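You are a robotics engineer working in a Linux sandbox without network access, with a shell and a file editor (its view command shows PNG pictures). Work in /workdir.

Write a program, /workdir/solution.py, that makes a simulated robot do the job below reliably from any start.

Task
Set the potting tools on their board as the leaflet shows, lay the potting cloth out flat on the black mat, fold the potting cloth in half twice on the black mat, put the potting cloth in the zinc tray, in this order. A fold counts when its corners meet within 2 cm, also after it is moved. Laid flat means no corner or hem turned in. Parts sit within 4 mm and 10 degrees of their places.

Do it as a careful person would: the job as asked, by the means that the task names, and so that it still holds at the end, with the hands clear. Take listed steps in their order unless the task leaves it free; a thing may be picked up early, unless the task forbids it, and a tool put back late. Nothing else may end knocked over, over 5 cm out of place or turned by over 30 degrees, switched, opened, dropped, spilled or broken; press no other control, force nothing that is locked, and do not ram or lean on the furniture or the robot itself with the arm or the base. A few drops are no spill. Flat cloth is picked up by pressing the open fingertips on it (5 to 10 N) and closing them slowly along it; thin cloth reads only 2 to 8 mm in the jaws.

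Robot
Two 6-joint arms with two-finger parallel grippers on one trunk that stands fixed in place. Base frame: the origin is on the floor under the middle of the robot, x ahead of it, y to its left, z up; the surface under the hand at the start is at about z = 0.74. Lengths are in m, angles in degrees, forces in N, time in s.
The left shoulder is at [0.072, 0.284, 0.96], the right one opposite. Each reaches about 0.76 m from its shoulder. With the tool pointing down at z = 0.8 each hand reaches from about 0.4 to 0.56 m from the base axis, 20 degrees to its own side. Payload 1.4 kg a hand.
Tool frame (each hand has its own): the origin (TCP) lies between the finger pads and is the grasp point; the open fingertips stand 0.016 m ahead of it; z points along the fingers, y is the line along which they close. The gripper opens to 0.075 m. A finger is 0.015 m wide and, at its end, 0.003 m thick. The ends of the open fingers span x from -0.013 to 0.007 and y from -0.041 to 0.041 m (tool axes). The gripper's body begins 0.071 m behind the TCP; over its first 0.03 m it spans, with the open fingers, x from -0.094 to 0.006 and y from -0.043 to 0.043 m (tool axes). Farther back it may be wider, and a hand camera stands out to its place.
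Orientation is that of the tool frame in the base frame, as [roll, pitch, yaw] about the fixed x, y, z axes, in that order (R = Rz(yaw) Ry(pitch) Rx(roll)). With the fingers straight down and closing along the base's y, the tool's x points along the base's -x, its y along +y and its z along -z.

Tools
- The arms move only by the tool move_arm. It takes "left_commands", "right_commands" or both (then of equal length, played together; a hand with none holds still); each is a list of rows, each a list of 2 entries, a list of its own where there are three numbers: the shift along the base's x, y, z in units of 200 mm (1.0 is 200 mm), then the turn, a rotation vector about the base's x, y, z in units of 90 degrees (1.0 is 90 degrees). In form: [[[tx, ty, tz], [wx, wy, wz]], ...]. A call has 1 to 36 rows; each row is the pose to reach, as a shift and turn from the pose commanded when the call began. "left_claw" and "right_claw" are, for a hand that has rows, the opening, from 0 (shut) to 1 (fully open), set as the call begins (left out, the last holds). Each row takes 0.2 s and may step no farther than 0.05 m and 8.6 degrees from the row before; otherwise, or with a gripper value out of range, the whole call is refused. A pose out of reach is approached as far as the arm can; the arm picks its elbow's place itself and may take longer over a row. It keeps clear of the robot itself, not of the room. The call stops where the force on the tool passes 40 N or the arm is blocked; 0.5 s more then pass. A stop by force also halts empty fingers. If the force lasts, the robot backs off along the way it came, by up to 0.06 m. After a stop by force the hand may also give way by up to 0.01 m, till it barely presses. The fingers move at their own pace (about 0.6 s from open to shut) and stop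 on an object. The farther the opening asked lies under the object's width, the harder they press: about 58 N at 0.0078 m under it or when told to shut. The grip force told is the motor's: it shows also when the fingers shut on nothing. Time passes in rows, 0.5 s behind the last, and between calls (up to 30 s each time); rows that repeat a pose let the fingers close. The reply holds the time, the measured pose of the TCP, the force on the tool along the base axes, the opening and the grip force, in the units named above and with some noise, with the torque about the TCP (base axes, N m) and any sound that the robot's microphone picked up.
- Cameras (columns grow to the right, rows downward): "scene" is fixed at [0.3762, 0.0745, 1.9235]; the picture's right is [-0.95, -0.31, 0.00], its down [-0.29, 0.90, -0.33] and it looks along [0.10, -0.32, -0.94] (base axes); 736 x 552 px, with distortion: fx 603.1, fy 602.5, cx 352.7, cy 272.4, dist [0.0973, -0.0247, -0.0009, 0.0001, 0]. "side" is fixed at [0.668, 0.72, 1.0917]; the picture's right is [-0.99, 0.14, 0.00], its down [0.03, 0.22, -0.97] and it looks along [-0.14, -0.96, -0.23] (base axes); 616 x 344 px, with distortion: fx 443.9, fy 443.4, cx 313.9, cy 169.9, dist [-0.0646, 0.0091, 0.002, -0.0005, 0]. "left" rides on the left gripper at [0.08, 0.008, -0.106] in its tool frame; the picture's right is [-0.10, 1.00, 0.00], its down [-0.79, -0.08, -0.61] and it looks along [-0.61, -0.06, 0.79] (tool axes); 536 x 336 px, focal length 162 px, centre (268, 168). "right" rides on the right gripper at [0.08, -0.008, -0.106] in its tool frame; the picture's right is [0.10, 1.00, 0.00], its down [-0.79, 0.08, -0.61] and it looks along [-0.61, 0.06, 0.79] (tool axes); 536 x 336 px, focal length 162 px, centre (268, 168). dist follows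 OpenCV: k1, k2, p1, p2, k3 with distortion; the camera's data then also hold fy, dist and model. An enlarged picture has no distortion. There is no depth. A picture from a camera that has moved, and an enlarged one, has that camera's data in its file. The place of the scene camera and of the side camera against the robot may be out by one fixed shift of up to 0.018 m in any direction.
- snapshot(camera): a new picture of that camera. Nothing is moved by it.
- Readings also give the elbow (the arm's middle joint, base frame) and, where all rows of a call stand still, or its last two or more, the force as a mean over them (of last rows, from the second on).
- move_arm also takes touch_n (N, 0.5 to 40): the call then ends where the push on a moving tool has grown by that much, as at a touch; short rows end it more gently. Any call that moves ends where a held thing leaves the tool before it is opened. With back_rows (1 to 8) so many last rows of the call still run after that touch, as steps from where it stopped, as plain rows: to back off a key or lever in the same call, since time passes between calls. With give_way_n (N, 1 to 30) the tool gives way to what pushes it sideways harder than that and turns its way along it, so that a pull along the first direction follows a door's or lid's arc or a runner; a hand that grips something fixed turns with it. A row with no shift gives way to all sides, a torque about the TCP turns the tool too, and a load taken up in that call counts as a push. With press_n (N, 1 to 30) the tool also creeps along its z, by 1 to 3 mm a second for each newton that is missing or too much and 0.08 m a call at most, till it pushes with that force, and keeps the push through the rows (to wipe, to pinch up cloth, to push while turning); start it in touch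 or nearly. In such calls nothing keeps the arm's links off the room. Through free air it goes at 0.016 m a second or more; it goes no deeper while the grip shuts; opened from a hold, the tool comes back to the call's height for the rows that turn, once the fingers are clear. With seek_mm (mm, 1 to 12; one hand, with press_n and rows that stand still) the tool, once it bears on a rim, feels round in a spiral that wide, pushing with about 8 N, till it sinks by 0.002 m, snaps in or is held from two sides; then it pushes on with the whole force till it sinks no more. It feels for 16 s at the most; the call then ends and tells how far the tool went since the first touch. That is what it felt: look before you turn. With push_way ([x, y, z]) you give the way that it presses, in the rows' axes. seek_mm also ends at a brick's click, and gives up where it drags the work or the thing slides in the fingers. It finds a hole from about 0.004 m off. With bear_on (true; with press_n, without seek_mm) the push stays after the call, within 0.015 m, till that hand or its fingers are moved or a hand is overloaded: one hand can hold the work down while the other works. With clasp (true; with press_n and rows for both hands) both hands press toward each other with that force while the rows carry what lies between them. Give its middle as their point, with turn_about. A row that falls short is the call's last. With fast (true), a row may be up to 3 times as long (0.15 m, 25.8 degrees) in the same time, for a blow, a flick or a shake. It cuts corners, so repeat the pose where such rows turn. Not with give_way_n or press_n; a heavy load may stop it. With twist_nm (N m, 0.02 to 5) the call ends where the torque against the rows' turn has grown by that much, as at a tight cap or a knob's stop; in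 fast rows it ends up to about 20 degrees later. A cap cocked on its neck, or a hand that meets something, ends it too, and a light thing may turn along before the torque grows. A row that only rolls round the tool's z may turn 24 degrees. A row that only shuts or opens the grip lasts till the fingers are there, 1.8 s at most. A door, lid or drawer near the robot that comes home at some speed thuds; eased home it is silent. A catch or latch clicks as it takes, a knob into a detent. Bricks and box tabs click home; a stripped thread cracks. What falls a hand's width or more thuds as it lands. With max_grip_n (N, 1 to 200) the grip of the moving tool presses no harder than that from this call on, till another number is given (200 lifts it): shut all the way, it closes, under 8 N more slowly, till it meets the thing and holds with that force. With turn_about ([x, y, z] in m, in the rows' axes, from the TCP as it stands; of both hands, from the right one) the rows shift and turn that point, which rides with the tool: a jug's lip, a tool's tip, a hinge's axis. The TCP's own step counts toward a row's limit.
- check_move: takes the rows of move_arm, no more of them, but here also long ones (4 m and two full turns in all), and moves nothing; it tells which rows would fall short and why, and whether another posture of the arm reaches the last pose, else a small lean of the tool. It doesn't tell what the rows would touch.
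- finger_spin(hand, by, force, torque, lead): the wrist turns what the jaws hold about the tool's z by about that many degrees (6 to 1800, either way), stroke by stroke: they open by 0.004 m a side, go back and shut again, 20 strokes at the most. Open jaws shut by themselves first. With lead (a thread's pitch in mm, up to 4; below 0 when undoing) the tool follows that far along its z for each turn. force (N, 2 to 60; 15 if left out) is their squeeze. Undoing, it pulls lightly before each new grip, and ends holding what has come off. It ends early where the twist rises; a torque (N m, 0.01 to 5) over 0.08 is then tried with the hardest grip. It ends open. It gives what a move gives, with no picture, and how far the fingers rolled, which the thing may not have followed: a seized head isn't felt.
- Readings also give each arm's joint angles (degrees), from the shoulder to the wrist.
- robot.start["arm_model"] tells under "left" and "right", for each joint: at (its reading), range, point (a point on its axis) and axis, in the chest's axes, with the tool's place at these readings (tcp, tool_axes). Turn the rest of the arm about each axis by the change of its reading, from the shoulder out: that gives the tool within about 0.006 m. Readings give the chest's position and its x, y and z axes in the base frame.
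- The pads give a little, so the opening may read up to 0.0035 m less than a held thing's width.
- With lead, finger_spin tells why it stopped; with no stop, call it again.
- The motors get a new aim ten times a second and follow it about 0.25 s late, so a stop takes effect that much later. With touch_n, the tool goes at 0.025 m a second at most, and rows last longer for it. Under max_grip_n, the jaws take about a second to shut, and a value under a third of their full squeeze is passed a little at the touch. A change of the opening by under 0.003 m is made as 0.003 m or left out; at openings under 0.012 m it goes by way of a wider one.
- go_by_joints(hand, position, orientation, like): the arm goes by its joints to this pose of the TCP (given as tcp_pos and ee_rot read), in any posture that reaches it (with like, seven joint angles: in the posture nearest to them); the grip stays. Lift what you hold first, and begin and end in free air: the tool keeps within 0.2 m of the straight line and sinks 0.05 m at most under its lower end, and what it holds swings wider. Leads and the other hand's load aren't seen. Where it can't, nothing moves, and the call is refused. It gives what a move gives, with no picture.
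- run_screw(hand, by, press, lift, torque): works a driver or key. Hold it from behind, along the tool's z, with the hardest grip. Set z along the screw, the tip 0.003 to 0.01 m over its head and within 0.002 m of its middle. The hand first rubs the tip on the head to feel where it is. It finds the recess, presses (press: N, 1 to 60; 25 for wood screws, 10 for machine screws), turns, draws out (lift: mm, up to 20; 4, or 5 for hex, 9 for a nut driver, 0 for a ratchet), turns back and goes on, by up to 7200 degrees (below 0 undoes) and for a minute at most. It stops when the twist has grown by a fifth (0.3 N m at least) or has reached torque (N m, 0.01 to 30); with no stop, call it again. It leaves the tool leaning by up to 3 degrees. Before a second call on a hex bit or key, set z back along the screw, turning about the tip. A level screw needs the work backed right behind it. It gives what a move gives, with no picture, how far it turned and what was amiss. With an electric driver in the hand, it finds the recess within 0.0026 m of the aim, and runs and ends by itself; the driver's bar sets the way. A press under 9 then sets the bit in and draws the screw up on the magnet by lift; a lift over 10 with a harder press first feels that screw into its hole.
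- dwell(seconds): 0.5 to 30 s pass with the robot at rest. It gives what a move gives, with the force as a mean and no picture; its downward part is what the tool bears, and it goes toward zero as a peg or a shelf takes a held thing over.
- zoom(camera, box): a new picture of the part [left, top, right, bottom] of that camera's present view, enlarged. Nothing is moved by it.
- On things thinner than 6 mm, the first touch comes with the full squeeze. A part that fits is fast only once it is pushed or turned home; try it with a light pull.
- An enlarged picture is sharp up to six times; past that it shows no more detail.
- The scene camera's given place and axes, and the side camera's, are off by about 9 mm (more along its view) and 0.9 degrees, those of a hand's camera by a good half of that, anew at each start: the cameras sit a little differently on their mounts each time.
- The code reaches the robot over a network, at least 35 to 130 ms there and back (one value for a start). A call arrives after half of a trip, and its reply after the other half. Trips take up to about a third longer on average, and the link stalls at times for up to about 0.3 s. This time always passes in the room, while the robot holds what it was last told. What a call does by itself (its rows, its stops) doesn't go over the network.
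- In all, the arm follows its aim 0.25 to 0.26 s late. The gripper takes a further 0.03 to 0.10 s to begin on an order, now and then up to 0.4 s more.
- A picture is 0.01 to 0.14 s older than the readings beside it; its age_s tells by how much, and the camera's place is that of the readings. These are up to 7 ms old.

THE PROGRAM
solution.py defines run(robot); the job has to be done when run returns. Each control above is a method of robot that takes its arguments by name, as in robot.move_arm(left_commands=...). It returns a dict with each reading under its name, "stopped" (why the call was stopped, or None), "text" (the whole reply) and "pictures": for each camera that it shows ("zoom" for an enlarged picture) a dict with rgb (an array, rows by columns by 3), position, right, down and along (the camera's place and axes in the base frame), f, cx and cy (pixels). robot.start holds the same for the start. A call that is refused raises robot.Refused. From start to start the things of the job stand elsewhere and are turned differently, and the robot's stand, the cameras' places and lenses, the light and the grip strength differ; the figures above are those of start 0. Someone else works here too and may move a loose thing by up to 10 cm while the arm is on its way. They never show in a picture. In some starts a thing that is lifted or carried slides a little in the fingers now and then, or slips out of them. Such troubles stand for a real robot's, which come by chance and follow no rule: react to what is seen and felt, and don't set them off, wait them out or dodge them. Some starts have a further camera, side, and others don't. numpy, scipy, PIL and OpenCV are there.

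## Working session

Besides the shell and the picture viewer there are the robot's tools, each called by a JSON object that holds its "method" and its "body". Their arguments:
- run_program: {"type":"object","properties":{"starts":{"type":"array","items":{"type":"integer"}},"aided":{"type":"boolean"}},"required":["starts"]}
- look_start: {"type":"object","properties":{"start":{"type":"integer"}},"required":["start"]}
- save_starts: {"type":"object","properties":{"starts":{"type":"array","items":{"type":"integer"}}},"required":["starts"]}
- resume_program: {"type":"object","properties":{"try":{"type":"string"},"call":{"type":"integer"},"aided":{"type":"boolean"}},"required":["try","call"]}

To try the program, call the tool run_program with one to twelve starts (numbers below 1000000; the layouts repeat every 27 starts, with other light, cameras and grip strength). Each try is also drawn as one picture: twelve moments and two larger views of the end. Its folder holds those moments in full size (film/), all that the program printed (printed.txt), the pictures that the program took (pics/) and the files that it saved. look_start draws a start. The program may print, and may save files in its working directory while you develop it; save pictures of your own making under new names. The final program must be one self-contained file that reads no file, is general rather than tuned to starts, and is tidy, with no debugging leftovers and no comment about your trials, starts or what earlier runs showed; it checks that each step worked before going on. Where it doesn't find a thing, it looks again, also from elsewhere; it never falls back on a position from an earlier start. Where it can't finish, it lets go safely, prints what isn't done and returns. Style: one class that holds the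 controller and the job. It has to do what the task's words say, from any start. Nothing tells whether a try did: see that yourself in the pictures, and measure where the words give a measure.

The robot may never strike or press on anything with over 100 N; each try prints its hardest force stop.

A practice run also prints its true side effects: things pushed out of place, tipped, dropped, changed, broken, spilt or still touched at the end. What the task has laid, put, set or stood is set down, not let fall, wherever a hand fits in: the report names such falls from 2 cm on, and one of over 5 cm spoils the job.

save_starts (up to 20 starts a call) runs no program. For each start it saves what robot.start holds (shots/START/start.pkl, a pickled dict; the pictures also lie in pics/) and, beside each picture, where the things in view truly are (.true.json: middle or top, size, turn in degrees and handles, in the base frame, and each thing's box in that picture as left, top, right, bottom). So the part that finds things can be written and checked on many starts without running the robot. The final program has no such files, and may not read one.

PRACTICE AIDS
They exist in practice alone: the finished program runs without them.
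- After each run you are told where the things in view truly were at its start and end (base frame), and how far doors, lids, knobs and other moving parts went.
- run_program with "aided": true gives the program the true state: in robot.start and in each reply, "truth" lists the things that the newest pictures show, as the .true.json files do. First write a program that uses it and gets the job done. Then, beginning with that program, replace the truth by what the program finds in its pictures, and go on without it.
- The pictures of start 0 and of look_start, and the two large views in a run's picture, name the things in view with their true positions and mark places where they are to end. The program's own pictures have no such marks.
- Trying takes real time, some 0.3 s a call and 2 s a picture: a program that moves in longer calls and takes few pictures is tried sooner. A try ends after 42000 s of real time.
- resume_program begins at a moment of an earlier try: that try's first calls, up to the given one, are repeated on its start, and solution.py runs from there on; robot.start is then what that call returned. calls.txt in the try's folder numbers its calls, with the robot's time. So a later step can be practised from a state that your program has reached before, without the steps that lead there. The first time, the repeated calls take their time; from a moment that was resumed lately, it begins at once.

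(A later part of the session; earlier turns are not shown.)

{"method": "run_program", "body": {"starts": [145,171,173,174,176,177,179,182,184,187,191,193], "aided": true}}

```text
start 145: the program ran to its end; ended at 1601 s after 977 calls; force stops 1, the hardest at 40 N; side effects: none; picture: runs/091_start145/film.png
truly, at the start (base frame, m): tool board middle [0.452, 0.5, 0.751], turned 11.0 degrees; red mini spade middle [0.416, -0.09, 0.754], turned -85.0 degrees; yellow mini rake middle [0.577, -0.075, 0.756], turned -85.0 degrees; blue mini brush middle [0.362, -0.092, 0.754], turned -85.0 degrees; purple mini dibber middle [0.523, -0.079, 0.755], turned -85.0 degrees; white mini fork middle [0.469, -0.086, 0.755], turned -85.0 degrees; squeeze bottle middle [0.443, -0.219, 0.807], turned -175.0 degrees; air blower middle [0.37, -0.225, 0.8], turned -175.0 degrees; sealed powder tub middle [0.517, -0.212, 0.768], turned -175.0 degrees; twine spool middle [0.591, -0.206, 0.77], turned -175.0 degrees; potting cloth middle [0.389, 0.174, 0.764], its own corners [[0.319, 0.276, 0.745], [0.376, 0.201, 0.743], [0.467, 0.073, 0.743], [0.32, 0.233, 0.773]], 20% lying open; black mat top [0.436, 0.2, 0.742], turned -90.0 degrees; kit tray top [0.473, -0.13, 0.745], turned -175.0 degrees; zinc tray middle [0.473, -0.13, 0.749], turned -175.0 degrees
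truly, at the end (base frame, m): tool board middle [0.47, 0.52, 0.751], turned 12.0 degrees; red mini spade middle [0.494, 0.373, 0.765], turned 12.0 degrees; yellow mini rake middle [0.485, 0.412, 0.766], turned 12.0 degrees; blue mini brush middle [0.476, 0.451, 0.765], turned 12.0 degrees; purple mini dibber middle [0.47, 0.491, 0.765], turned 12.0 degrees; white mini fork middle [0.463, 0.53, 0.764], turned 13.0 degrees; squeeze bottle middle [0.401, 0.645, 0.811], turned 16.0 degrees; air blower middle [0.483, 0.662, 0.804], turned 13.0 degrees; sealed powder tub middle [0.417, 0.577, 0.772], turned 12.0 degrees; twine spool middle [0.497, 0.594, 0.774], turned 10.0 degrees; potting cloth middle [0.467, -0.137, 0.749], its own corners [[0.381, -0.043, 0.749], [0.382, -0.048, 0.751], [0.382, -0.053, 0.747], [0.383, -0.044, 0.748]], 27% lying open; black mat top [0.436, 0.2, 0.742], turned -90.0 degrees; kit tray top [0.474, -0.136, 0.745], turned -175.0 degrees

start 171: the program ran to its end; ended at 1709 s after 1089 calls; force stops 8, the hardest at 77 N; side effects: none; picture: runs/091_start171/film.png
truly, at the start (base frame, m): tool board middle [0.521, 0.43, 0.752], turned 169.0 degrees; red mini spade middle [0.52, -0.365, 0.753], turned 73.0 degrees; yellow mini rake middle [0.365, -0.318, 0.754], turned 73.0 degrees; blue mini brush middle [0.571, -0.383, 0.753], turned 73.0 degrees; purple mini dibber middle [0.416, -0.334, 0.753], turned 73.0 degrees; white mini fork middle [0.469, -0.349, 0.753], turned 73.0 degrees; squeeze bottle middle [0.543, -0.236, 0.807], turned -17.0 degrees; air blower middle [0.613, -0.258, 0.8], turned -17.0 degrees; sealed powder tub middle [0.472, -0.214, 0.767], turned -17.0 degrees; twine spool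 middle [0.401, -0.191, 0.769], turned -17.0 degrees; potting cloth middle [0.445, 0.136, 0.766], its own corners [[0.351, 0.218, 0.743], [0.434, 0.151, 0.743], [0.53, 0.026, 0.744], [0.39, 0.205, 0.759]], 19% lying open; kit tray top [0.482, -0.306, 0.744], turned -17.0 degrees; zinc tray middle [0.482, -0.306, 0.748], turned -17.0 degrees
truly, at the end (base frame, m): tool board middle [0.542, 0.448, 0.751], turned 174.0 degrees; red mini spade middle [0.561, 0.597, 0.763], turned 174.0 degrees; yellow mini rake middle [0.559, 0.556, 0.765], turned 174.0 degrees; blue mini brush middle [0.556, 0.518, 0.764], turned 175.0 degrees; purple mini dibber middle [0.553, 0.476, 0.764], turned 174.0 degrees; white mini fork middle [0.544, 0.438, 0.765], turned 176.0 degrees; squeeze bottle middle [0.571, 0.309, 0.813], turned 175.0 degrees; air blower middle [0.486, 0.317, 0.806], turned 175.0 degrees; sealed powder tub middle [0.577, 0.378, 0.773], turned 174.0 degrees; twine spool middle [0.493, 0.386, 0.775], turned 174.0 degrees; potting cloth middle [0.478, -0.305, 0.747], its own corners [[0.43, -0.189, 0.746], [0.427, -0.193, 0.745], [0.427, -0.193, 0.75], [0.433, -0.186, 0.75]], 27% lying open; black mat top [0.486, 0.15, 0.742], turned -90.0 degrees; kit tray top [0.482, -0.306, 0.744], turned -17.0 degrees

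start 173: the program ran to its end; ended at 2651 s after 1502 calls; force stops 0; side effects: potting cloth on the floor; picture: runs/091_start173/film.png
truly, at the start (base frame, m): tool board middle [0.431, 0.502, 0.751], turned -140.0 degrees; red mini spade middle [0.599, -0.289, 0.754], turned 140.0 degrees; yellow mini rake middle [0.496, -0.414, 0.755], turned 140.0 degrees; blue mini brush middle [0.636, -0.249, 0.754], turned 140.0 degrees; purple mini dibber middle [0.531, -0.373, 0.754], turned 140.0 degrees; white mini fork middle [0.564, -0.33, 0.754], turned 140.0 degrees; squeeze bottle middle [0.489, -0.219, 0.808], turned 50.0 degrees; air blower middle [0.536, -0.162, 0.802], turned 50.0 degrees; sealed powder tub middle [0.441, -0.275, 0.769], turned 50.0 degrees; twine spool middle [0.393, -0.332, 0.77], turned 50.0 degrees; potting cloth middle [0.427, 0.146, 0.763], its own corners [[0.363, 0.236, 0.753], [0.424, 0.151, 0.743], [0.502, 0.017, 0.743], [0.423, 0.231, 0.748]], 18% lying open; black mat top [0.436, 0.1, 0.742], turned -90.0 degrees; kit tray top [0.53, -0.301, 0.745], turned 50.0 degrees; zinc tray middle [0.53, -0.301, 0.749], turned 50.0 degrees
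truly, at the end (base frame, m): tool board middle [0.43, 0.503, 0.751], turned -140.0 degrees; red mini spade middle [0.339, 0.62, 0.763], turned -140.0 degrees; yellow mini rake middle [0.366, 0.593, 0.765], turned -140.0 degrees; blue mini brush middle [0.391, 0.56, 0.764], turned -140.0 degrees; purple mini dibber middle [0.417, 0.531, 0.764], turned -141.0 degrees; white mini fork middle [0.443, 0.497, 0.764], turned -140.0 degrees; squeeze bottle middle [0.548, 0.425, 0.812], turned -140.0 degrees; air blower middle [0.484, 0.371, 0.806], turned -139.0 degrees; sealed powder tub middle [0.504, 0.481, 0.773], turned -139.0 degrees; twine spool middle [0.44, 0.425, 0.774], turned -140.0 degrees; potting cloth middle [0.185, 0.03, 0.08], its own corners [[0.063, 0.08, 0.153], [0.231, 0.087, 0.001], [0.163, -0.021, 0.052], [0.244, -0.062, 0.012]], 17% lying open; black mat top [0.436, 0.1, 0.742], turned -90.0 degrees; kit tray top [0.484, -0.381, 0.744], turned 50.0 degrees; zinc tray middle [0.484, -0.381, 0.748], turned 50.0 degrees

start 174: the program ran to its end; ended at 2640 s after 1610 calls; force stops 0; side effects: potting cloth is still touched; picture: runs/091_start174/film.png
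truly, at the start (base frame, m): tool board middle [0.394, 0.416, 0.751], turned 128.0 degrees; red mini spade middle [0.436, -0.219, 0.754], turned -123.0 degrees; yellow mini rake middle [0.574, -0.305, 0.755], turned -123.0 degrees; blue mini brush middle [0.392, -0.188, 0.755], turned -123.0 degrees; purple mini dibber middle [0.528, -0.276, 0.754], turned -123.0 degrees; white mini fork middle [0.482, -0.249, 0.754], turned -123.0 degrees; squeeze bottle middle [0.381, -0.339, 0.808], turned 147.0 degrees; air blower middle [0.318, -0.299, 0.801], turned 147.0 degrees; sealed powder tub middle [0.443, -0.378, 0.768], turned 147.0 degrees; twine spool middle [0.505, -0.418, 0.769], turned 147.0 degrees; potting cloth middle [0.521, 0.046, 0.768], its own corners [[0.431, 0.112, 0.759], [0.511, 0.044, 0.743], [0.631, -0.031, 0.746], [0.46, 0.081, 0.789]], 18% lying open; black mat top [0.436, 0.1, 0.742], turned -90.0 degrees; kit tray top [0.457, -0.287, 0.745], turned 147.0 degrees; zinc tray middle [0.457, -0.287, 0.749], turned 147.0 degrees
truly, at the end (base frame, m): tool board middle [0.378, 0.488, 0.751], turned 126.0 degrees; red mini spade middle [0.502, 0.571, 0.764], turned 126.0 degrees; yellow mini rake middle [0.471, 0.546, 0.765], turned 127.0 degrees; blue mini brush middle [0.44, 0.524, 0.764], turned 126.0 degrees; purple mini dibber middle [0.406, 0.501, 0.764], turned 126.0 degrees; white mini fork middle [0.373, 0.476, 0.764], turned 127.0 degrees; squeeze bottle middle [0.293, 0.373, 0.813], turned 122.0 degrees; air blower middle [0.244, 0.441, 0.805], turned 126.0 degrees; sealed powder tub middle [0.349, 0.414, 0.773], turned 122.0 degrees; twine spool middle [0.301, 0.482, 0.774], turned 127.0 degrees; potting cloth middle [0.419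, 0.085, 0.744], its own corners [[0.533, 0.259, 0.743], [0.53, 0.256, 0.745], [0.213, 0.058, 0.743], [0.242, 0.053, 0.743]], 51% lying open; black mat top [0.436, 0.1, 0.742], turned -90.0 degrees; kit tray top [0.414, -0.362, 0.744], turned 148.0 degrees; zinc tray middle [0.414, -0.362, 0.748], turned 148.0 degrees

start 176: the program ran to its end; ended at 2657 s after 1628 calls; force stops 0; side effects: potting cloth is still touched; picture: runs/091_start176/film.png
truly, at the start (base frame, m): tool board middle [0.468, 0.238, 0.751], turned -7.0 degrees; red mini spade middle [0.476, -0.426, 0.753], turned -112.0 degrees; yellow mini rake middle [0.627, -0.484, 0.754], turned -112.0 degrees; blue mini brush middle [0.426, -0.404, 0.753], turned -112.0 degrees; purple mini dibber middle [0.577, -0.464, 0.753], turned -112.0 degrees; white mini fork middle [0.526, -0.446, 0.753], turned -112.0 degrees; squeeze bottle middle [0.443, -0.553, 0.807], turned 158.0 degrees; air blower middle [0.375, -0.526, 0.8], turned 158.0 degrees; sealed powder tub middle [0.512, -0.581, 0.767], turned 158.0 degrees; twine spool middle [0.581, -0.608, 0.769], turned 158.0 degrees; potting cloth middle [0.546, -0.122, 0.766], its own corners [[0.459, -0.045, 0.765], [0.528, -0.105, 0.743], [0.641, -0.213, 0.743], [0.498, -0.048, 0.78]], 19% lying open; black mat top [0.486, -0.05, 0.742], turned -90.0 degrees; kit tray top [0.509, -0.488, 0.744], turned 158.0 degrees; zinc tray middle [0.509, -0.488, 0.748], turned 158.0 degrees
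truly, at the end (base frame, m): tool board middle [0.483, 0.342, 0.751], turned -8.0 degrees; red mini spade middle [0.455, 0.197, 0.765], turned -8.0 degrees; yellow mini rake middle [0.46, 0.237, 0.766], turned -8.0 degrees; blue mini brush middle [0.466, 0.276, 0.764], turned -9.0 degrees; purple mini dibber middle [0.471, 0.314, 0.764], turned -8.0 degrees; white mini fork middle [0.48, 0.353, 0.764], turned -9.0 degrees; squeeze bottle middle [0.46, 0.484, 0.811], turned 1.0 degrees; air blower middle [0.545, 0.47, 0.804], turned -9.0 degrees; sealed powder tub middle [0.45, 0.413, 0.772], turned -10.0 degrees; twine spool middle [0.534, 0.402, 0.774], turned -9.0 degrees; potting cloth middle [0.508, -0.138, 0.829], its own corners [[0.403, -0.141, 0.815], [0.563, -0.172, 0.743], [0.616, -0.095, 0.743], [0.415, -0.041, 0.75]], 18% lying open; black mat top [0.486, -0.05, 0.742], turned -90.0 degrees; kit tray top [0.51, -0.488, 0.744], turned 158.0 degrees; zinc tray middle [0.51, -0.488, 0.748], turned 158.0 degrees

start 177: the program ran to its end; ended at 1695 s after 1079 calls; force stops 4, the hardest at 45 N; side effects: none; picture: runs/091_start177/film.png
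truly, at the start (base frame, m): tool board middle [0.48, 0.474, 0.751], turned -18.0 degrees; red mini spade middle [0.518, -0.341, 0.754], turned 47.0 degrees; yellow mini rake middle [0.399, -0.231, 0.756], turned 47.0 degrees; blue mini brush middle [0.556, -0.38, 0.754], turned 47.0 degrees; purple mini dibber middle [0.438, -0.268, 0.754], turned 47.0 degrees; white mini fork middle [0.479, -0.304, 0.754], turned 47.0 degrees; squeeze bottle middle [0.595, -0.235, 0.808], turned -43.0 degrees; air blower middle [0.649, -0.285, 0.801], turned -43.0 degrees; sealed powder tub middle [0.541, -0.184, 0.769], turned -43.0 degrees; twine spool middle [0.487, -0.133, 0.771], turned -43.0 degrees; potting cloth middle [0.537, 0.123, 0.771], its own corners [[0.449, 0.182, 0.758], [0.531, 0.113, 0.743], [0.652, 0.045, 0.743], [0.47, 0.192, 0.779]], 17% lying open; black mat top [0.486, 0.15, 0.742], turned -90.0 degrees; kit tray top [0.51, -0.271, 0.745], turned -43.0 degrees; zinc tray middle [0.51, -0.271, 0.749], turned -43.0 degrees
truly, at the end (base frame, m): tool board middle [0.492, 0.509, 0.751], turned -14.0 degrees; red mini spade middle [0.452, 0.367, 0.765], turned -14.0 degrees; yellow mini rake middle [0.46, 0.406, 0.766], turned -14.0 degrees; blue mini brush middle [0.468, 0.446, 0.765], turned -14.0 degrees; purple mini dibber middle [0.48, 0.484, 0.764], turned -14.0 degrees; white mini fork middle [0.492, 0.522, 0.764], turned -14.0 degrees; squeeze bottle middle [0.486, 0.652, 0.811], turned 165.0 degrees; air blower middle [0.566, 0.633, 0.804], turned 166.0 degrees; sealed powder tub middle [0.468, 0.586, 0.772], turned 165.0 degrees; twine spool middle [0.549, 0.565, 0.774], turned 165.0 degrees; potting cloth middle [0.512, -0.281, 0.748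], its own corners [[0.504, -0.155, 0.749], [0.494, -0.161, 0.753], [0.495, -0.161, 0.746], [0.504, -0.154, 0.747]], 27% lying open; black mat top [0.486, 0.15, 0.742], turned -90.0 degrees; kit tray top [0.507, -0.274, 0.745], turned -42.0 degrees

start 179: the program ran to its end; ended at 2653 s after 1600 calls; force stops 0; side effects: none; picture: runs/091_start179/film.png
truly, at the start (base frame, m): tool board middle [0.461, 0.298, 0.751], turned -112.0 degrees; red mini spade middle [0.61, -0.527, 0.753], turned 103.0 degrees; yellow mini rake middle [0.453, -0.564, 0.754], turned 103.0 degrees; blue mini brush middle [0.663, -0.517, 0.753], turned 103.0 degrees; purple mini dibber middle [0.505, -0.552, 0.753], turned 103.0 degrees; white mini fork middle [0.558, -0.538, 0.753], turned 103.0 degrees; squeeze bottle middle [0.565, -0.403, 0.807], turned 13.0 degrees; air blower middle [0.637, -0.387, 0.8], turned 13.0 degrees; sealed powder tub middle [0.493, -0.42, 0.767], turned 13.0 degrees; twine spool middle [0.421, -0.436, 0.769], turned 13.0 degrees; potting cloth middle [0.507, -0.035, 0.765], its own corners [[0.425, 0.06, 0.743], [0.491, -0.026, 0.743], [0.563, -0.165, 0.743], [0.447, 0.042, 0.751]], 19% lying open; black mat top [0.486, -0.05, 0.742], turned -90.0 degrees; kit tray top [0.548, -0.494, 0.744], turned 13.0 degrees; zinc tray middle [0.548, -0.494, 0.748], turned 13.0 degrees
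truly, at the end (base frame, m): tool board middle [0.468, 0.313, 0.751], turned -112.0 degrees; red mini spade middle [0.331, 0.374, 0.764], turned -113.0 degrees; yellow mini rake middle [0.366, 0.361, 0.765], turned -112.0 degrees; blue mini brush middle [0.407, 0.345, 0.764], turned -112.0 degrees; purple mini dibber middle [0.445, 0.33, 0.764], turned -112.0 degrees; white mini fork middle [0.481, 0.314, 0.764], turned -112.0 degrees; squeeze bottle middle [0.608, 0.3, 0.812], turned -111.0 degrees; air blower middle [0.579, 0.222, 0.806], turned -94.0 degrees; sealed powder tub middle [0.543, 0.328, 0.772], turned -111.0 degrees; twine spool middle [0.513, 0.249, 0.774], turned -112.0 degrees; potting cloth middle [0.435, 0.025, 0.746], its own corners [[0.468, 0.15, 0.743], [0.458, 0.141, 0.757], [0.406, 0.145, 0.743], [0.414, 0.145, 0.747]], 29% lying open; black mat top [0.486, -0.05, 0.742], turned -90.0 degrees; kit tray top [0.548, -0.494, 0.744], turned 13.0 degrees

start 182: the program ran to its end; ended at 1652 s after 1024 calls; force stops 0; side effects: none; picture: runs/091_start182/film.png
truly, at the start (base frame, m): tool board middle [0.423, 0.352, 0.751], turned 14.0 degrees; red mini spade middle [0.595, -0.318, 0.755], turned -177.0 degrees; yellow mini rake middle [0.605, -0.48, 0.755], turned -177.0 degrees; blue mini brush middle [0.595, -0.264, 0.755], turned -177.0 degrees; purple mini dibber middle [0.603, -0.426, 0.754], turned -177.0 degrees; white mini fork middle [0.598, -0.372, 0.754], turned -177.0 degrees; squeeze bottle middle [0.466, -0.342, 0.808], turned 93.0 degrees; air blower middle [0.462, -0.268, 0.802], turned 93.0 degrees; sealed powder tub middle [0.47, -0.416, 0.768], turned 93.0 degrees; twine spool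 middle [0.474, -0.49, 0.769], turned 93.0 degrees; potting cloth middle [0.38, -0.008, 0.762], its own corners [[0.308, 0.091, 0.743], [0.37, 0.005, 0.743], [0.441, -0.151, 0.743], [0.339, 0.066, 0.752]], 19% lying open; black mat top [0.386, -0.05, 0.742], turned -90.0 degrees; kit tray top [0.553, -0.374, 0.745], turned 93.0 degrees; zinc tray middle [0.553, -0.374, 0.749], turned 93.0 degrees
truly, at the end (base frame, m): tool board middle [0.423, 0.352, 0.751], turned 14.0 degrees; red mini spade middle [0.453, 0.205, 0.765], turned 13.0 degrees; yellow mini rake middle [0.442, 0.246, 0.766], turned 14.0 degrees; blue mini brush middle [0.431, 0.284, 0.764], turned 14.0 degrees; purple mini dibber middle [0.423, 0.32, 0.764], turned 14.0 degrees; white mini fork middle [0.415, 0.361, 0.764], turned 13.0 degrees; squeeze bottle middle [0.349, 0.475, 0.811], turned 12.0 degrees; air blower middle [0.43, 0.494, 0.804], turned 14.0 degrees; sealed powder tub middle [0.365, 0.408, 0.772], turned 14.0 degrees; twine spool middle [0.447, 0.426, 0.774], turned 15.0 degrees; potting cloth middle [0.562, -0.374, 0.749], its own corners [[0.496, -0.264, 0.749], [0.505, -0.262, 0.749], [0.498, -0.274, 0.754], [0.498, -0.269, 0.747]], 27% lying open; black mat top [0.386, -0.05, 0.742], turned -90.0 degrees; kit tray top [0.559, -0.378, 0.745], turned 93.0 degrees

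start 184: the program ran to its end; ended at 2484 s after 1503 calls; force stops 0; side effects: none; picture: runs/091_start184/film.png
truly, at the start (base frame, m): tool board middle [0.507, 0.335, 0.752], turned -18.0 degrees; red mini spade middle [0.571, -0.34, 0.754], turned 81.0 degrees; yellow mini rake middle [0.411, -0.314, 0.755], turned 81.0 degrees; blue mini brush middle [0.624, -0.351, 0.754], turned 81.0 degrees; purple mini dibber middle [0.464, -0.324, 0.754], turned 81.0 degrees; white mini fork middle [0.518, -0.33, 0.754], turned 81.0 degrees; squeeze bottle middle [0.575, -0.209, 0.809], turned -9.0 degrees; air blower middle [0.648, -0.221, 0.802], turned -9.0 degrees; sealed powder tub middle [0.502, -0.196, 0.769], turned -9.0 degrees; twine spool middle [0.429, -0.184, 0.771], turned -9.0 degrees; potting cloth middle [0.507, 0.031, 0.766], its own corners [[0.403, 0.115, 0.743], [0.492, 0.038, 0.743], [0.601, -0.092, 0.743], [0.475, 0.079, 0.77]], 19% lying open; black mat top [0.486, 0.05, 0.742], turned -90.0 degrees; kit tray top [0.525, -0.286, 0.745], turned -9.0 degrees; zinc tray middle [0.525, -0.286, 0.749], turned -9.0 degrees
truly, at the end (base frame, m): tool board middle [0.532, 0.334, 0.752], turned -15.0 degrees; red mini spade middle [0.486, 0.193, 0.766], turned -15.0 degrees; yellow mini rake middle [0.495, 0.232, 0.767], turned -15.0 degrees; blue mini brush middle [0.505, 0.271, 0.765], turned -15.0 degrees; purple mini dibber middle [0.517, 0.309, 0.765], turned -15.0 degrees; white mini fork middle [0.532, 0.347, 0.764], turned -15.0 degrees; squeeze bottle middle [0.529, 0.477, 0.811], turned -19.0 degrees; air blower middle [0.609, 0.456, 0.805], turned -19.0 degrees; sealed powder tub middle [0.51, 0.41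, 0.772], turned -17.0 degrees; twine spool middle [0.59, 0.389, 0.774], turned -16.0 degrees; potting cloth middle [0.521, -0.285, 0.748], its own corners [[0.461, -0.174, 0.749], [0.458, -0.176, 0.753], [0.457, -0.181, 0.747], [0.463, -0.172, 0.747]], 27% lying open; black mat top [0.486, 0.05, 0.742], turned -90.0 degrees; kit tray top [0.525, -0.286, 0.745], turned -9.0 degrees

start 187: the program ran to its end; ended at 1556 s after 944 calls; force stops 1, the hardest at 40 N; side effects: none; picture: runs/091_start187/film.png
truly, at the start (base frame, m): tool board middle [0.403, 0.68, 0.75], turned -60.0 degrees; red mini spade middle [0.622, -0.174, 0.754], turned 124.0 degrees; yellow mini rake middle [0.488, -0.265, 0.755], turned 125.0 degrees; blue mini brush middle [0.668, -0.145, 0.754], turned 124.0 degrees; purple mini dibber middle [0.534, -0.235, 0.754], turned 124.0 degrees; white mini fork middle [0.577, -0.204, 0.754], turned 124.0 degrees; squeeze bottle middle [0.536, -0.075, 0.808], turned 34.0 degrees; air blower middle [0.597, -0.034, 0.802], turned 34.0 degrees; sealed powder tub middle [0.474, -0.116, 0.769], turned 34.0 degrees; twine spool middle [0.413, -0.157, 0.77], turned 34.0 degrees; potting cloth middle [0.411, 0.271, 0.766], its own corners [[0.296, 0.319, 0.745], [0.404, 0.267, 0.743], [0.534, 0.191, 0.743], [0.336, 0.323, 0.762]], 19% lying open; black mat top [0.386, 0.25, 0.742], turned -90.0 degrees; kit tray top [0.552, -0.166, 0.745], turned 34.0 degrees; zinc tray middle [0.552, -0.166, 0.749], turned 34.0 degrees
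truly, at the end (base frame, m): tool board middle [0.402, 0.679, 0.75], turned -60.0 degrees; red mini spade middle [0.27, 0.611, 0.763], turned -60.0 degrees; yellow mini rake middle [0.305, 0.632, 0.764], turned -60.0 degrees; blue mini brush middle [0.339, 0.653, 0.763], turned -60.0 degrees; purple mini dibber middle [0.373, 0.672, 0.763], turned -60.0 degrees; white mini fork middle [0.409, 0.69, 0.763], turned -60.0 degrees; squeeze bottle middle [0.501, 0.784, 0.811], turned -64.0 degrees; air blower middle [0.541, 0.709, 0.804], turned -64.0 degrees; sealed powder tub middle [0.44, 0.749, 0.772], turned -62.0 degrees; twine spool middle [0.482, 0.677, 0.773], turned -62.0 degrees; potting cloth middle [0.542, -0.159, 0.748], its own corners [[0.538, -0.035, 0.747], [0.54, -0.038, 0.751], [0.55, -0.033, 0.75], [0.549, -0.033, 0.749]], 27% lying open; black mat top [0.386, 0.25, 0.742], turned -90.0 degrees; kit tray top [0.545, -0.164, 0.745], turned 34.0 degrees

start 191: the program ran to its end; ended at 2212 s after 1338 calls; force stops 0; side effects: none; picture: runs/091_start191/film.png
truly, at the start (base frame, m): tool board middle [0.337, 0.545, 0.751], turned -30.0 degrees; red mini spade middle [0.58, -0.22, 0.754], turned 157.0 degrees; yellow mini rake middle [0.519, -0.37, 0.755], turned 157.0 degrees; blue mini brush middle [0.603, -0.17, 0.754], turned 157.0 degrees; purple mini dibber middle [0.54, -0.32, 0.754], turned 158.0 degrees; white mini fork middle [0.559, -0.269, 0.754], turned 158.0 degrees; squeeze bottle middle [0.453, -0.186, 0.808], turned 67.0 degrees; air blower middle [0.482, -0.117, 0.802], turned 67.0 degrees; sealed powder tub middle [0.425, -0.254, 0.769], turned 67.0 degrees; twine spool middle [0.397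, -0.322, 0.77], turned 67.0 degrees; potting cloth middle [0.363, 0.199, 0.772], its own corners [[0.261, 0.248, 0.748], [0.362, 0.195, 0.743], [0.501, 0.137, 0.744], [0.282, 0.238, 0.779]], 18% lying open; black mat top [0.386, 0.15, 0.742], turned -90.0 degrees; kit tray top [0.518, -0.252, 0.745], turned 67.0 degrees; zinc tray middle [0.518, -0.252, 0.749], turned 67.0 degrees
truly, at the end (base frame, m): tool board middle [0.35, 0.568, 0.751], turned -31.0 degrees; red mini spade middle [0.27, 0.442, 0.765], turned -30.0 degrees; yellow mini rake middle [0.288, 0.476, 0.766], turned -31.0 degrees; blue mini brush middle [0.307, 0.512, 0.764], turned -30.0 degrees; purple mini dibber middle [0.328, 0.545, 0.764], turned -31.0 degrees; white mini fork middle [0.351, 0.58, 0.764], turned -31.0 degrees; squeeze bottle middle [0.383, 0.707, 0.811], turned -32.0 degrees; air blower middle [0.455, 0.665, 0.804], turned -31.0 degrees; sealed powder tub middle [0.348, 0.648, 0.772], turned -31.0 degrees; twine spool middle [0.421, 0.602, 0.774], turned -26.0 degrees; potting cloth middle [0.509, -0.245, 0.748], its own corners [[0.463, -0.128, 0.75], [0.461, -0.131, 0.748], [0.466, -0.132, 0.753], [0.472, -0.125, 0.753]], 27% lying open; black mat top [0.386, 0.15, 0.742], turned -90.0 degrees; kit tray top [0.517, -0.252, 0.745], turned 69.0 degrees

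start 193: the program ran to its end; ended at 2652 s after 1582 calls; force stops 0; side effects: none; picture: runs/091_start193/film.png
truly, at the start (base frame, m): tool board middle [0.463, 0.447, 0.751], turned 4.0 degrees; red mini spade middle [0.459, -0.204, 0.754], turned -76.0 degrees; yellow mini rake middle [0.616, -0.163, 0.756], turned -76.0 degrees; blue mini brush middle [0.406, -0.216, 0.754], turned -76.0 degrees; purple mini dibber middle [0.563, -0.176, 0.755], turned -76.0 degrees; white mini fork middle [0.512, -0.191, 0.755], turned -76.0 degrees; squeeze bottle middle [0.508, -0.327, 0.808], turned -166.0 degrees; air blower middle [0.437, -0.345, 0.8], turned -166.0 degrees; sealed powder tub middle [0.58, -0.308, 0.768], turned -166.0 degrees; twine spool middle [0.651, -0.289, 0.77], turned -166.0 degrees; potting cloth middle [0.575, 0.129, 0.765], its own corners [[0.484, 0.213, 0.751], [0.563, 0.134, 0.743], [0.667, 0.026, 0.743], [0.54, 0.199, 0.773]], 20% lying open; black mat top [0.536, 0.1, 0.742], turned -90.0 degrees; kit tray top [0.523, -0.235, 0.745], turned -166.0 degrees; zinc tray middle [0.523, -0.235, 0.749], turned -166.0 degrees
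truly, at the end (base frame, m): tool board middle [0.46, 0.488, 0.751], turned 4.0 degrees; red mini spade middle [0.465, 0.338, 0.765], turned 4.0 degrees; yellow mini rake middle [0.459, 0.379, 0.766], turned 4.0 degrees; blue mini brush middle [0.457, 0.419, 0.764], turned 3.0 degrees; purple mini dibber middle [0.455, 0.458, 0.764], turned 4.0 degrees; white mini fork middle [0.453, 0.5, 0.764], turned 4.0 degrees; squeeze bottle middle [0.409, 0.62, 0.811], turned -15.0 degrees; air blower middle [0.493, 0.628, 0.804], turned 4.0 degrees; sealed powder tub middle [0.414, 0.55, 0.772], turned 3.0 degrees; twine spool middle [0.497, 0.555, 0.774], turned -3.0 degrees; potting cloth middle [0.499, 0.104, 0.743], its own corners [[0.697, 0.277, 0.743], [0.669, -0.081, 0.757], [0.299, -0.07, 0.743], [0.325, 0.302, 0.743]], 100% lying open; black mat top [0.536, 0.1, 0.742], turned -90.0 degrees; kit tray top [0.543, -0.34, 0.744], turned -167.0 degrees
```

```bash
cd /workdir; python sm.py runs/091*; python t159.py | grep ^091; grep -h "BUG\|CRASH\|INTERRUPTED" runs/091*/dev.txt | cut -c1-100; grep "^ITEMS" runs/091*/dev.txt | cut -c1-330
```

```text
_start145 <items 641> R0:.19 R1:.29 R2:.47 R3:.62 S5[s87>m23] R9:.99 R10:.76 S3[s39>s6] <flat 1223> <fold1 1274> <strip 1378> <fold2 1443>
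_start171 <items 854> R0:.18 R1:.45 S11[s89>s6] <flat 1234> <fold1 1288> <strip 1414> <fold2 1480>
_start173 <items 875> R0:.18 R1:.20
_start174 <items 788> R0:.18 R1:.43 R2:.41 R3:.62 S9[s106>m32] R13:.98 R14:.79 S5[s49>m5] <flat 1469> <fold1 1515> <strip 1595> <fold2 1658> R38:.26 R39:.31 R40:.47 S1[s116>s116] R42:.72 S1[s149>s149] R44:.68 S1[s66>s66] R46:.88 S5[s66>m17] R52:1.00 R53:.80 S6[s94>n5] <flat 2493> <fold1 2539> <strip 2618>
_start176 <items 1096> R0:.19 R1:.60 S7[s67>s4] <flat 1389> <fold1 1439> <strip 1588> R25:.43 R26:.48 R27:.72 R28:.54 R29:.67 R30:.59 R31:.74 R32:.73 S5[s52>d5] <flat 2294> <fold1 2345> <strip 2538> R56:.16
_start177 <items 856> R0:.17 R1:.35 R2:.47 S6[s86>n5] <flat 1172> <fold1 1222> <strip 1348> <fold2 1410>
_start179 <items 889> R0:.19 R1:.45 S2[s162>s147] R4:.71 S3[s96>s7] <flat 1202> <fold1 1250> <strip 1429> <fold2 1509> R29:.27 R30:.27 R31:.37 R32:.35 R33:.45 R34:.80 S5[s45>m30] R40:.99 R41:.83 S7[s77>s4] <flat 2354> <fold1 2406> <strip 2533> <fold2 2605>
_start182 <items 893> R0:.19 R1:.36 R2:.56 S8[s67>s6] <flat 1259> <fold1 1311> <strip 1420> <fold2 1486>
_start184 <items 903> R0:.19 R1:.45 S1[s72>s72] R3:.82 R4:.69 S17[s139>s22] R22:.95 S7[s63>m31] R30:1.00 R31:.85 S5[s52>s5] <flat 2045> <fold1 2091> <strip 2275> <fold2 2346>
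_start187 <items 939> R0:.18 R1:.62 R2:.77 S5[s74>n4] <flat 1235> <fold1 1280> <strip 1376> <fold2 1439>
_start191 <items 876> R0:.17 R1:.45 R2:.78 R3:.73 S7[s62>s55] R11:.88 S13[s113>s30] R25:.96 R26:.75 S3[s80>m5] <flat 1846> <fold1 1894> <strip 2027> <fold2 2098>
_start193 <items 995> R0:.19 R1:.24 R2:.32 R3:.72 R4:.63 S5[s50>m5] <flat 1402> <fold1 1456> <strip 1728> <fold2 1800> R35:.27 R36:.29 R37:.51 R38:.61 R39:.74 R40:.71 S1[s66>s66] R42:.84 R43:.60 R44:.82 S9[s69>s17]
091_start145 - {'01': [2, 2, 1], '23': [2, 2, -2]}
091_start171 - {'01': [1, -4, 1], '23': [0, 1, -2]}
091_start174 LOW z21(r16) {'03': [24, -20, 0], '12': [4, -1, 0]} MAX 29 ADJ 29 
091_start174 LOW z16(r13) {'01': [0, -5, 2], '23': [19, 20, 0]} 
091_start176 - {'01': [2, -4, 2], '23': [0, 5, -2]}
091_start176 LOW z20(r25) {'01': [1, 0, -5], '23': [-4, 0, 5]} 
091_start177 LOW z9(r3) {'01': [1, 3, 4], '23': [-2, -2, -4]} MAX 15 ADJ 14 
091_start179 UP  z8(r9) UP  z10(r10) {'01': [-5, -1, -5], '23': [0, -3, 8]} MAX 30 ADJ 26 
091_start179 UP  z13(r5) LOW z12(r13) {'01': [-4, 9, 14], '23': [1, -3, -5]} MAX 63 ADJ 59 
091_start182 LOW z20(r24) {'03': [0, -1, 2], '12': [1, -1, 3]} MAX 13 ADJ 12 
091_start184 LOW z13(r15) {'01': [3, -1, 2], '23': [1, -2, -1]} MAX 13 ADJ 13 
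091_start187 - {'03': [-1, -2, -2], '12': [-1, -4, -1]}
091_start191 - {'01': [2, -4, 1], '23': [-1, 2, -2]}
091_start193 - {'03': [-3, 1, -1], '12': [4, 3, -5]}
CRASH ))):
CRASH own(poses, gap, PINCH_FORCE, within):
CRASH len(held) == 2 else None
CRASH lution.py", line 3710, in stow
CRASH line 3263, in fold_once
runs/091_start145/dev.txt:ITEMS ['[ 2.2 -0.  -0.8] -0 tilt 0', '[ 2.7  1.4 -0.8] 3 tilt 0', '[ 1.6 -0.4  0.2] -2 tilt 0', '[ 3.2  1.8 -0.3] -1 tilt 0', '[ 1.8 -1.9  0.2] -0 tilt 0', '[2.9 0.4 0.2] -0 tilt 0', '[ 1.8 -0.6  0.2] -1 tilt 0', '[ 2.4 -1.4  1.2] -0 tilt 0', '[-0.4  1.2  1.2] -0 tilt 0'] intr 0.018 -0.033 [ 0.019 -0.09
runs/091_start171/dev.txt:ITEMS ['[0.9 1.1 1.2] 1 tilt 0', '[-0.5  0.2  1.2] -0 tilt 0', '[0.2 1.7 0.2] -0 tilt 0', '[0.8 1.  0.7] -0 tilt 0', '[ 1.9 -1.   0.2] 1 tilt 0', '[-0.   0.   0.2] -0 tilt 0', '[ 1.8 -1.6  0.2] 1 tilt 0', '[ 0.8  0.7 -0.8] -0 tilt 0', '[ 2.1 -0.3 -0.8] -0 tilt 0'] intr 0.018 -0.043 [-0.003 -0.111  0.   
runs/091_start173/dev.txt:ITEMS ['[ 2.5 -0.2  1.2] 1 tilt 0', '[ 2.7 -0.4  0.2] -0 tilt 0', '[1.5 0.2 0.2] -0 tilt 0', '[ 0.5 -1.6  0.7] 1 tilt 0', '[-0.1  2.   0.2] -0 tilt 2', '[-0.  -0.2  0.2] -1 tilt 0', '[ 1.7  0.3 -0.8] -0 tilt 0', '[-1.3 -1.1 -0.8] -0 tilt 0', '[ 1.   0.9 -0.8] -0 tilt 0'] intr 0.015 -0.036 [ 0.    -0.001
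runs/091_start174/dev.txt:ITEMS ['[-0.3  0.   0.2] -0 tilt 0', '[-0.1  0.4  1.2] -4 tilt 0', '[-0.6 -0.2  0.2] 1 tilt 0', '[0.2 1.  0.7] -4 tilt 0', '[-0.8 -0.5  0.2] 1 tilt 0', '[ 2.1 -1.3  0.2] -0 tilt 0', '[ 1.2 -2.3 -0.8] -0 tilt 0', '[-0.2 -0.9 -0.8] 1 tilt 0', '[ 0.8 -0.1 -0.8] -0 tilt 0'] intr 0.013 -0.025 [ 0.016 -0.072 
runs/091_start176/dev.txt:ITEMS ['[ 2.6 -0.6 -0.8] -1 tilt 0', '[ 0.5  1.4 -0.8] 9 tilt 0', '[1.2 0.5 0.2] -1 tilt 0', '[ 0.4 -0.3 -0.3] -2 tilt 0', '[1.5 0.1 0.2] -1 tilt 0', '[ 0.  -0.4  0.2] -0 tilt 0', '[0.9 1.8 0.2] -1 tilt 0', '[-0.7  1.8  1.2] -0 tilt 0', '[-1.   1.5  1.2] -0 tilt 0'] intr 0.018 -0.018 [-0.014 -0.104  0. 
runs/091_start177/dev.txt:ITEMS ['[-0.4  2.2 -0.8] 180 tilt 0', '[ 1.4 -0.1 -0.8] 179 tilt 0', '[-0.2  1.9  0.2] 179 tilt 0', '[-0.1  2.2 -0.3] 180 tilt 0', '[1.7 1.3 0.2] -0 tilt 0', '[2.2 0.5 0.2] -0 tilt 0', '[0.7 1.7 0.2] -0 tilt 3', '[1.1 1.7 0.2] -0 tilt 2', '[1.7 0.7 1.2] -0 tilt 0'] intr 0.023 -0.034 [-0.013 -0.07  -0.  
runs/091_start179/dev.txt:ITEMS ['[1.8 1.  1.2] 18 tilt 0', '[ 2.6 -1.3  0.2] 1 tilt 0', '[ 1.5 -0.3  0.2] 0 tilt 0', '[ 1.  -2.1 -0.3] 1 tilt 0', '[0.2 0.7 0.2] 0 tilt 0', '[ 0.9  1.3 -0.8] 0 tilt 3', '[ 1.7  0.5 -0.8] 0 tilt 1', '[ 1.2 -3.6 -1.8] 0 tilt 8', '[ 1.3 -0.3 -0.8] -1 tilt 0'] intr 0.013 -0.039 [-0.006 -0.015 -0.   ]
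runs/091_start182/dev.txt:ITEMS ['[ 0.1  0.1 -0.8] -0 tilt 0', '[ 1.   1.2 -0.8] -2 tilt 0', '[ 0.2 -0.   0.2] 1 tilt 0', '[ 0.3  2.4 -0.3] -0 tilt 0', '[0.4 0.3 0.2] -1 tilt 0', '[ 0.3 -2.   0.2] -0 tilt 0', '[-0.2  1.1  0.2] -0 tilt 0', '[0.3 1.6 1.2] -0 tilt 0', '[ 0.1 -0.3  1.2] -1 tilt 0'] intr 0.014 -0.024 [ 0.    -0.001  
runs/091_start184/dev.txt:ITEMS ['[-1.   0.3 -0.8] -2 tilt 0', '[-0.5  1.3 -0.8] -2 tilt 0', '[0.1 0.9 0.2] -0 tilt 0', '[ 1.2  0.  -0.3] 1 tilt 0', '[1.7 0.3 0.2] -0 tilt 0', '[ 0.3 -2.3  0.2] -0 tilt 0', '[ 2.4 -0.9  0.2] 1 tilt 0', '[ 3.8 -1.3  0.2] -0 tilt 0', '[2.4 0.1 1.2] -0 tilt 0'] intr 0.019 -0.034 [-0.025 -0.113  0.  
runs/091_start187/dev.txt:ITEMS ['[ 2.5 -0.6 -0.8] -4 tilt 0', '[ 1.6  2.2 -0.8] -4 tilt 0', '[ 0.7  2.3 -0.8] -2 tilt 0', '[ 1.4  1.9 -0.3] -2 tilt 0', '[-0.   0.6 -0.8] 0 tilt 0', '[-0.4  0.4 -0.8] 0 tilt 0', '[-0.5  1.4 -0.8] 0 tilt 3', '[-0.3  1.5 -0.8] 0 tilt 0', '[-0.6  0.7 -0.8] 0 tilt 0'] intr -0.039 -0.017 [ 0.001  0.00
runs/091_start191/dev.txt:ITEMS ['[-1.   1.2 -0.8] -0 tilt 0', '[-0.3  0.1 -0.8] -1 tilt 0', '[ 2.3 -0.3  0.2] 5 tilt 0', '[ 0.1  1.5 -0.3] -0 tilt 0', '[ 0.7 -0.2  0.2] -0 tilt 0', '[ 1.  -2.   0.2] -0 tilt 0', '[ 0.5 -1.7  0.2] 1 tilt 0', '[ 1.7 -1.8  0.2] -0 tilt 0', '[ 2.8 -0.8  0.2] 1 tilt 0'] intr 0.004 -0.016 [-0.013 -0.0
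runs/091_start193/dev.txt:ITEMS ['[ 1.7  1.4 -0.8] 0 tilt 0', '[ 1.3 -0.8 -0.8] -19 tilt 0', '[ 0.6 -1.7  0.2] -7 tilt 0', '[ 1.4 -0.9 -0.3] -1 tilt 0', '[-0.1  1.5  0.2] 0 tilt 1', '[ 0.9 -0.6 -3.8] 0 tilt 45', '[0.7 0.9 0.2] -1 tilt 0', '[-1.1  0.3  1.2] 0 tilt 0', '[ 1.  -1.   1.2] 0 tilt 0'] intr 0.017 -0.035 [ 0.003 -0.041 
```

```bash
cd /workdir && ./cl.sh runs/091_start173 170 | head -90
```

```text
   drag tray right [-58. -69.  -0.] cost 1.1
   drag tray right [-58. -69.  -0.] cost 1.1
   rim 0.0027 [ 2.3  1.7 -1.3]
CHECKPOINT items call 564 clock 875.4
ROUND 000_round share 0.18 {'right': '0.4', 'left': '0.2'} open 0.18 tshort [316, 271, 221, 148] z [11, 1, 1, 6] t 875 n 566
   pinch right lean 8 0.0132 
   pinch right lean 8 0.0032 
   pinch left lean 8 0.0062 
   lay way 180 cost 0.07 12.6 drag 0.07 len 0.39 
ROUND 001_round share 0.20 {'left': '0.9', 'right': '0.0'} open 0.21 tshort [305, 170, 194, 249] z [0, 1, 1, 17] t 959 n 611
   [short] 629 proached as far as the arm can: row 1 (row 1: the arm would meet the other arm; short by 0.033 m and 6.0 degrees) right joints allow a turn about the tool'
   [short] 632 ached as far as the arm can: row 1 (row 1: the arm would meet the robot's body; short by 0.0 m and 0.0 degrees) right joints allow a turn about the tool's 
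   pinch right lean 24 0.0081 
   lay way 180 cost 0.08 12.1 drag 0.07 len 0.38 
CRASH ))):
TimeoutError
UNDONE None
END ['[ 2.5 -0.2  1.2] 1 tilt 0', '[ 2.7 -0.4  0.2] -0 tilt 0', '[1.5 0.2 0.2] -0 tilt 0', '[ 0.5 -1.6  0.7] 1 tilt 0', '[-0.1  2.   0.2] -0 tilt 2', '[-0.  -0.2  0.2] -1
```

```bash
cd /workdir && awk '/CHECKPOINT items/{f=1} f' runs/091_start173/dev.txt | cut -c1-260 | head -40; sed -n 605,665p runs/091_start173/calls.txt | cut -c1-150; ls runs/091_start173/pics | grep -c png; ls runs/091_start173/pics | grep png | sed -n 150,215p | tr '\n' ' '
```

```text
CHECKPOINT items call 564 clock 875.4
real {'go_by_joints': 1, 'move_arm': 682, 'snapshot': 34, 'zoom': 59, 'dwell': 1} cpu 40
   board share 0.87 [ 0.1 -0. ]
   tray moved [ 7.5 -7.5]
   pair score 1.49 worth 0.6 0.6 hold 0.3 len 0.173 dir 98 cost 0.2 fetch [0, 0]
ROUND 000_round share 0.18 {'right': '0.4', 'left': '0.2'} open 0.18 tshort [316, 271, 221, 148] z [11, 1, 1, 6] t 875 n 566
   moved right scene [-2.  5.] hem 0.1 worth 0.4 cost 0.1
   corner dist [216, 114, 48, 192]
   pinch right lean 8 0.0132 [[-2, -1, 1], [-3, 0, -2], [-7, -4, -2]]
   moved right scene [-26.  14.] hem 0.1 worth 0.1 cost 3.9
   corner dist [195, 95, 73, 173]
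   pinch right lean 8 0.0032 [[0, 0, 4], [-1, -1, -1], [2, -5, -1]]
   moved left scene [-8.  0.] hem 0.2 worth 0.7 cost 0.1
   corner dist [73, 59, 219, 25]
   pinch left lean 8 0.0062 [[3, -1, 6], [4, 0, 2], [6, -1, 2]]
   stretch 0.147 -> 0.177 0.148 0.0062 0.0032
   flip 0.014 -1
   lay way 180 cost 0.07 12.6 drag 0.07 len 0.39 [array([0.22 , 0.067]), array([ 0.22 , -0.063])]
   board share 0.86 [-0.1  0. ]
   tray moved [-10.   5.]
   pair score 2.11 worth 1.9 0.2 hold -0.2 len 0.125 dir 68 cost 0.6 fetch [0, 0]
ROUND 001_round share 0.20 {'left': '0.9', 'right': '0.0'} open 0.21 tshort [305, 170, 194, 249] z [0, 1, 1, 17] t 959 n 611
   moved left scene [-2. -1.] hem 0.8 worth 1.7 cost 0.3
   corner dist [140, 71, 132, 76]
   pinch left lean 16 0.0024 [[-1, -1, 5], [-2, 0, 3], [-2, -2, 3]]
   moved right scene [-12.  -4.] hem 0.0 worth 0.4 cost 0.7
   corner dist [219, 153, 48, 162]
   [short] 629 proached as far as the arm can: row 1 (row 1: the arm would meet the other arm; short by 0.033 m and 6.0 degrees) right joints allow a turn about the tool's z of: [30.0, 0.0] chest position: [-0.0001,
   [short] 632 ached as far as the arm can: row 1 (row 1: the arm would meet the robot's body; short by 0.0 m and 0.0 degrees) right joints allow a turn about the tool's z of: [30.0, 0.0] chest position: [-0.0001, 0
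   pinch right lean 24 0.0081 [[-3, 0, 8], [-3, 0, 8], [-1, 8, 9]]
   stretch 0.150 -> 0.270 0.232 0.0024 0.0078
   flip 0.022 -1
   lay way 180 cost 0.08 12.1 drag 0.07 len 0.38 [array([0.213, 0.136]), array([ 0.212, -0.072])]
   board share 0.86 [ 0.1 -0.1]
   tray moved [10. -5.]
   board share 0.88 [-0.1  0. ]
   tray moved [-7.5  7.5]
   board share 0.86 [ 0.  -0.1]
   tray moved [-2.5 -2.5]
   board share 0.86 [0.1 0.1]
605 945.4 s move_arm
606 947.9 s move_arm
607 953.5 s move_arm
608 954.7 s move_arm
609 959.4 s move_arm
610 959.5 s snapshot
611 959.7 s zoom
612 960.4 s zoom
613 965.1 s move_arm
614 966.7 s move_arm
615 968.1 s move_arm
616 969.2 s move_arm
617 970.2 s move_arm
618 973.6 s move_arm
619 975.0 s move_arm
620 975.8 s go_by_joints
621 977.0 s move_arm
622 977.9 s move_arm
623 978.0 s zoom
624 982.5 s move_arm
625 984.3 s move_arm
626 985.9 s move_arm
627 987.0 s move_arm
628 988.4 s move_arm
629 989.2 s move_arm
630 990.2 s move_arm
631 992.8 s move_arm
632 994.1 s move_arm
633 995.5 s go_by_joints
634 996.7 s move_arm
635 1001.7 s move_arm
636 1002.7 s move_arm
637 1003.8 s move_arm
638 1004.8 s move_arm
639 1006.0 s move_arm
640 1006.5 s check_move
641 1014.4 s move_arm
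642 1017.4 s move_arm
643 1018.5 s move_arm
644 1019.8 s move_arm
645 1024.2 s move_arm
646 1026.6 s move_arm
647 1026.7 s snapshot
648 1027.0 s zoom
649 1027.2 s zoom
650 1027.4 s zoom
651 1032.3 s move_arm
652 1032.4 s zoom
653 1035.9 s move_arm
654 1036.0 s zoom
655 1039.6 s move_arm
656 1039.7 s zoom
657 1043.2 s move_arm
658 1047.7 s move_arm
659 1050.2 s move_arm
660 1050.3 s zoom
661 1053.4 s move_arm
662 1053.5 s zoom
663 1056.8 s move_arm
664 1056.9 s zoom
665 1063.4 s move_arm
583
1215_scene.png 1216_zoom.png 1217_zoom.png 1218_zoom.png 121_zoom.png 1220_zoom.png 1222_zoom.png 1224_zoom.png 1228_zoom.png 122_left.png 1230_zoom.png 1232_zoom.png 1235_scene.png 1236_zoom.png 1237_zoom.png 1238_zoom.png 1240_zoom.png 1242_zoom.png 1244_zoom.png 1248_zoom.png 1250_zoom.png 1252_zoom.png 1255_scene.png 1256_zoom.png 1257_zoom.png 1258_zoom.png 1260_zoom.png 1262_zoom.png 1264_zoom.png 1268_zoom.png 1270_zoom.png 1272_zoom.png 1275_scene.png 1276_zoom.png 1277_zoom.png 1278_zoom.png 1280_zoom.png 1282_zoom.png 1284_zoom.png 1288_zoom.png 1290_zoom.png 1292_zoom.png 1295_scene.png 1296_zoom.png 1297_zoom.png 1298_zoom.png 129_left.png 1300_zoom.png 1302_zoom.png 1304_zoom.png 1308_zoom.png 130_zoom.png 1310_zoom.png 1312_zoom.png 1315_scene.png 1316_zoom.png 1317_zoom.png 1318_zoom.png 1320_zoom.png 1322_zoom.png 1324_zoom.png 1328_zoom.png 1330_zoom.png 1332_zoom.png 1335_scene.png 1336_zoom.png 
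```

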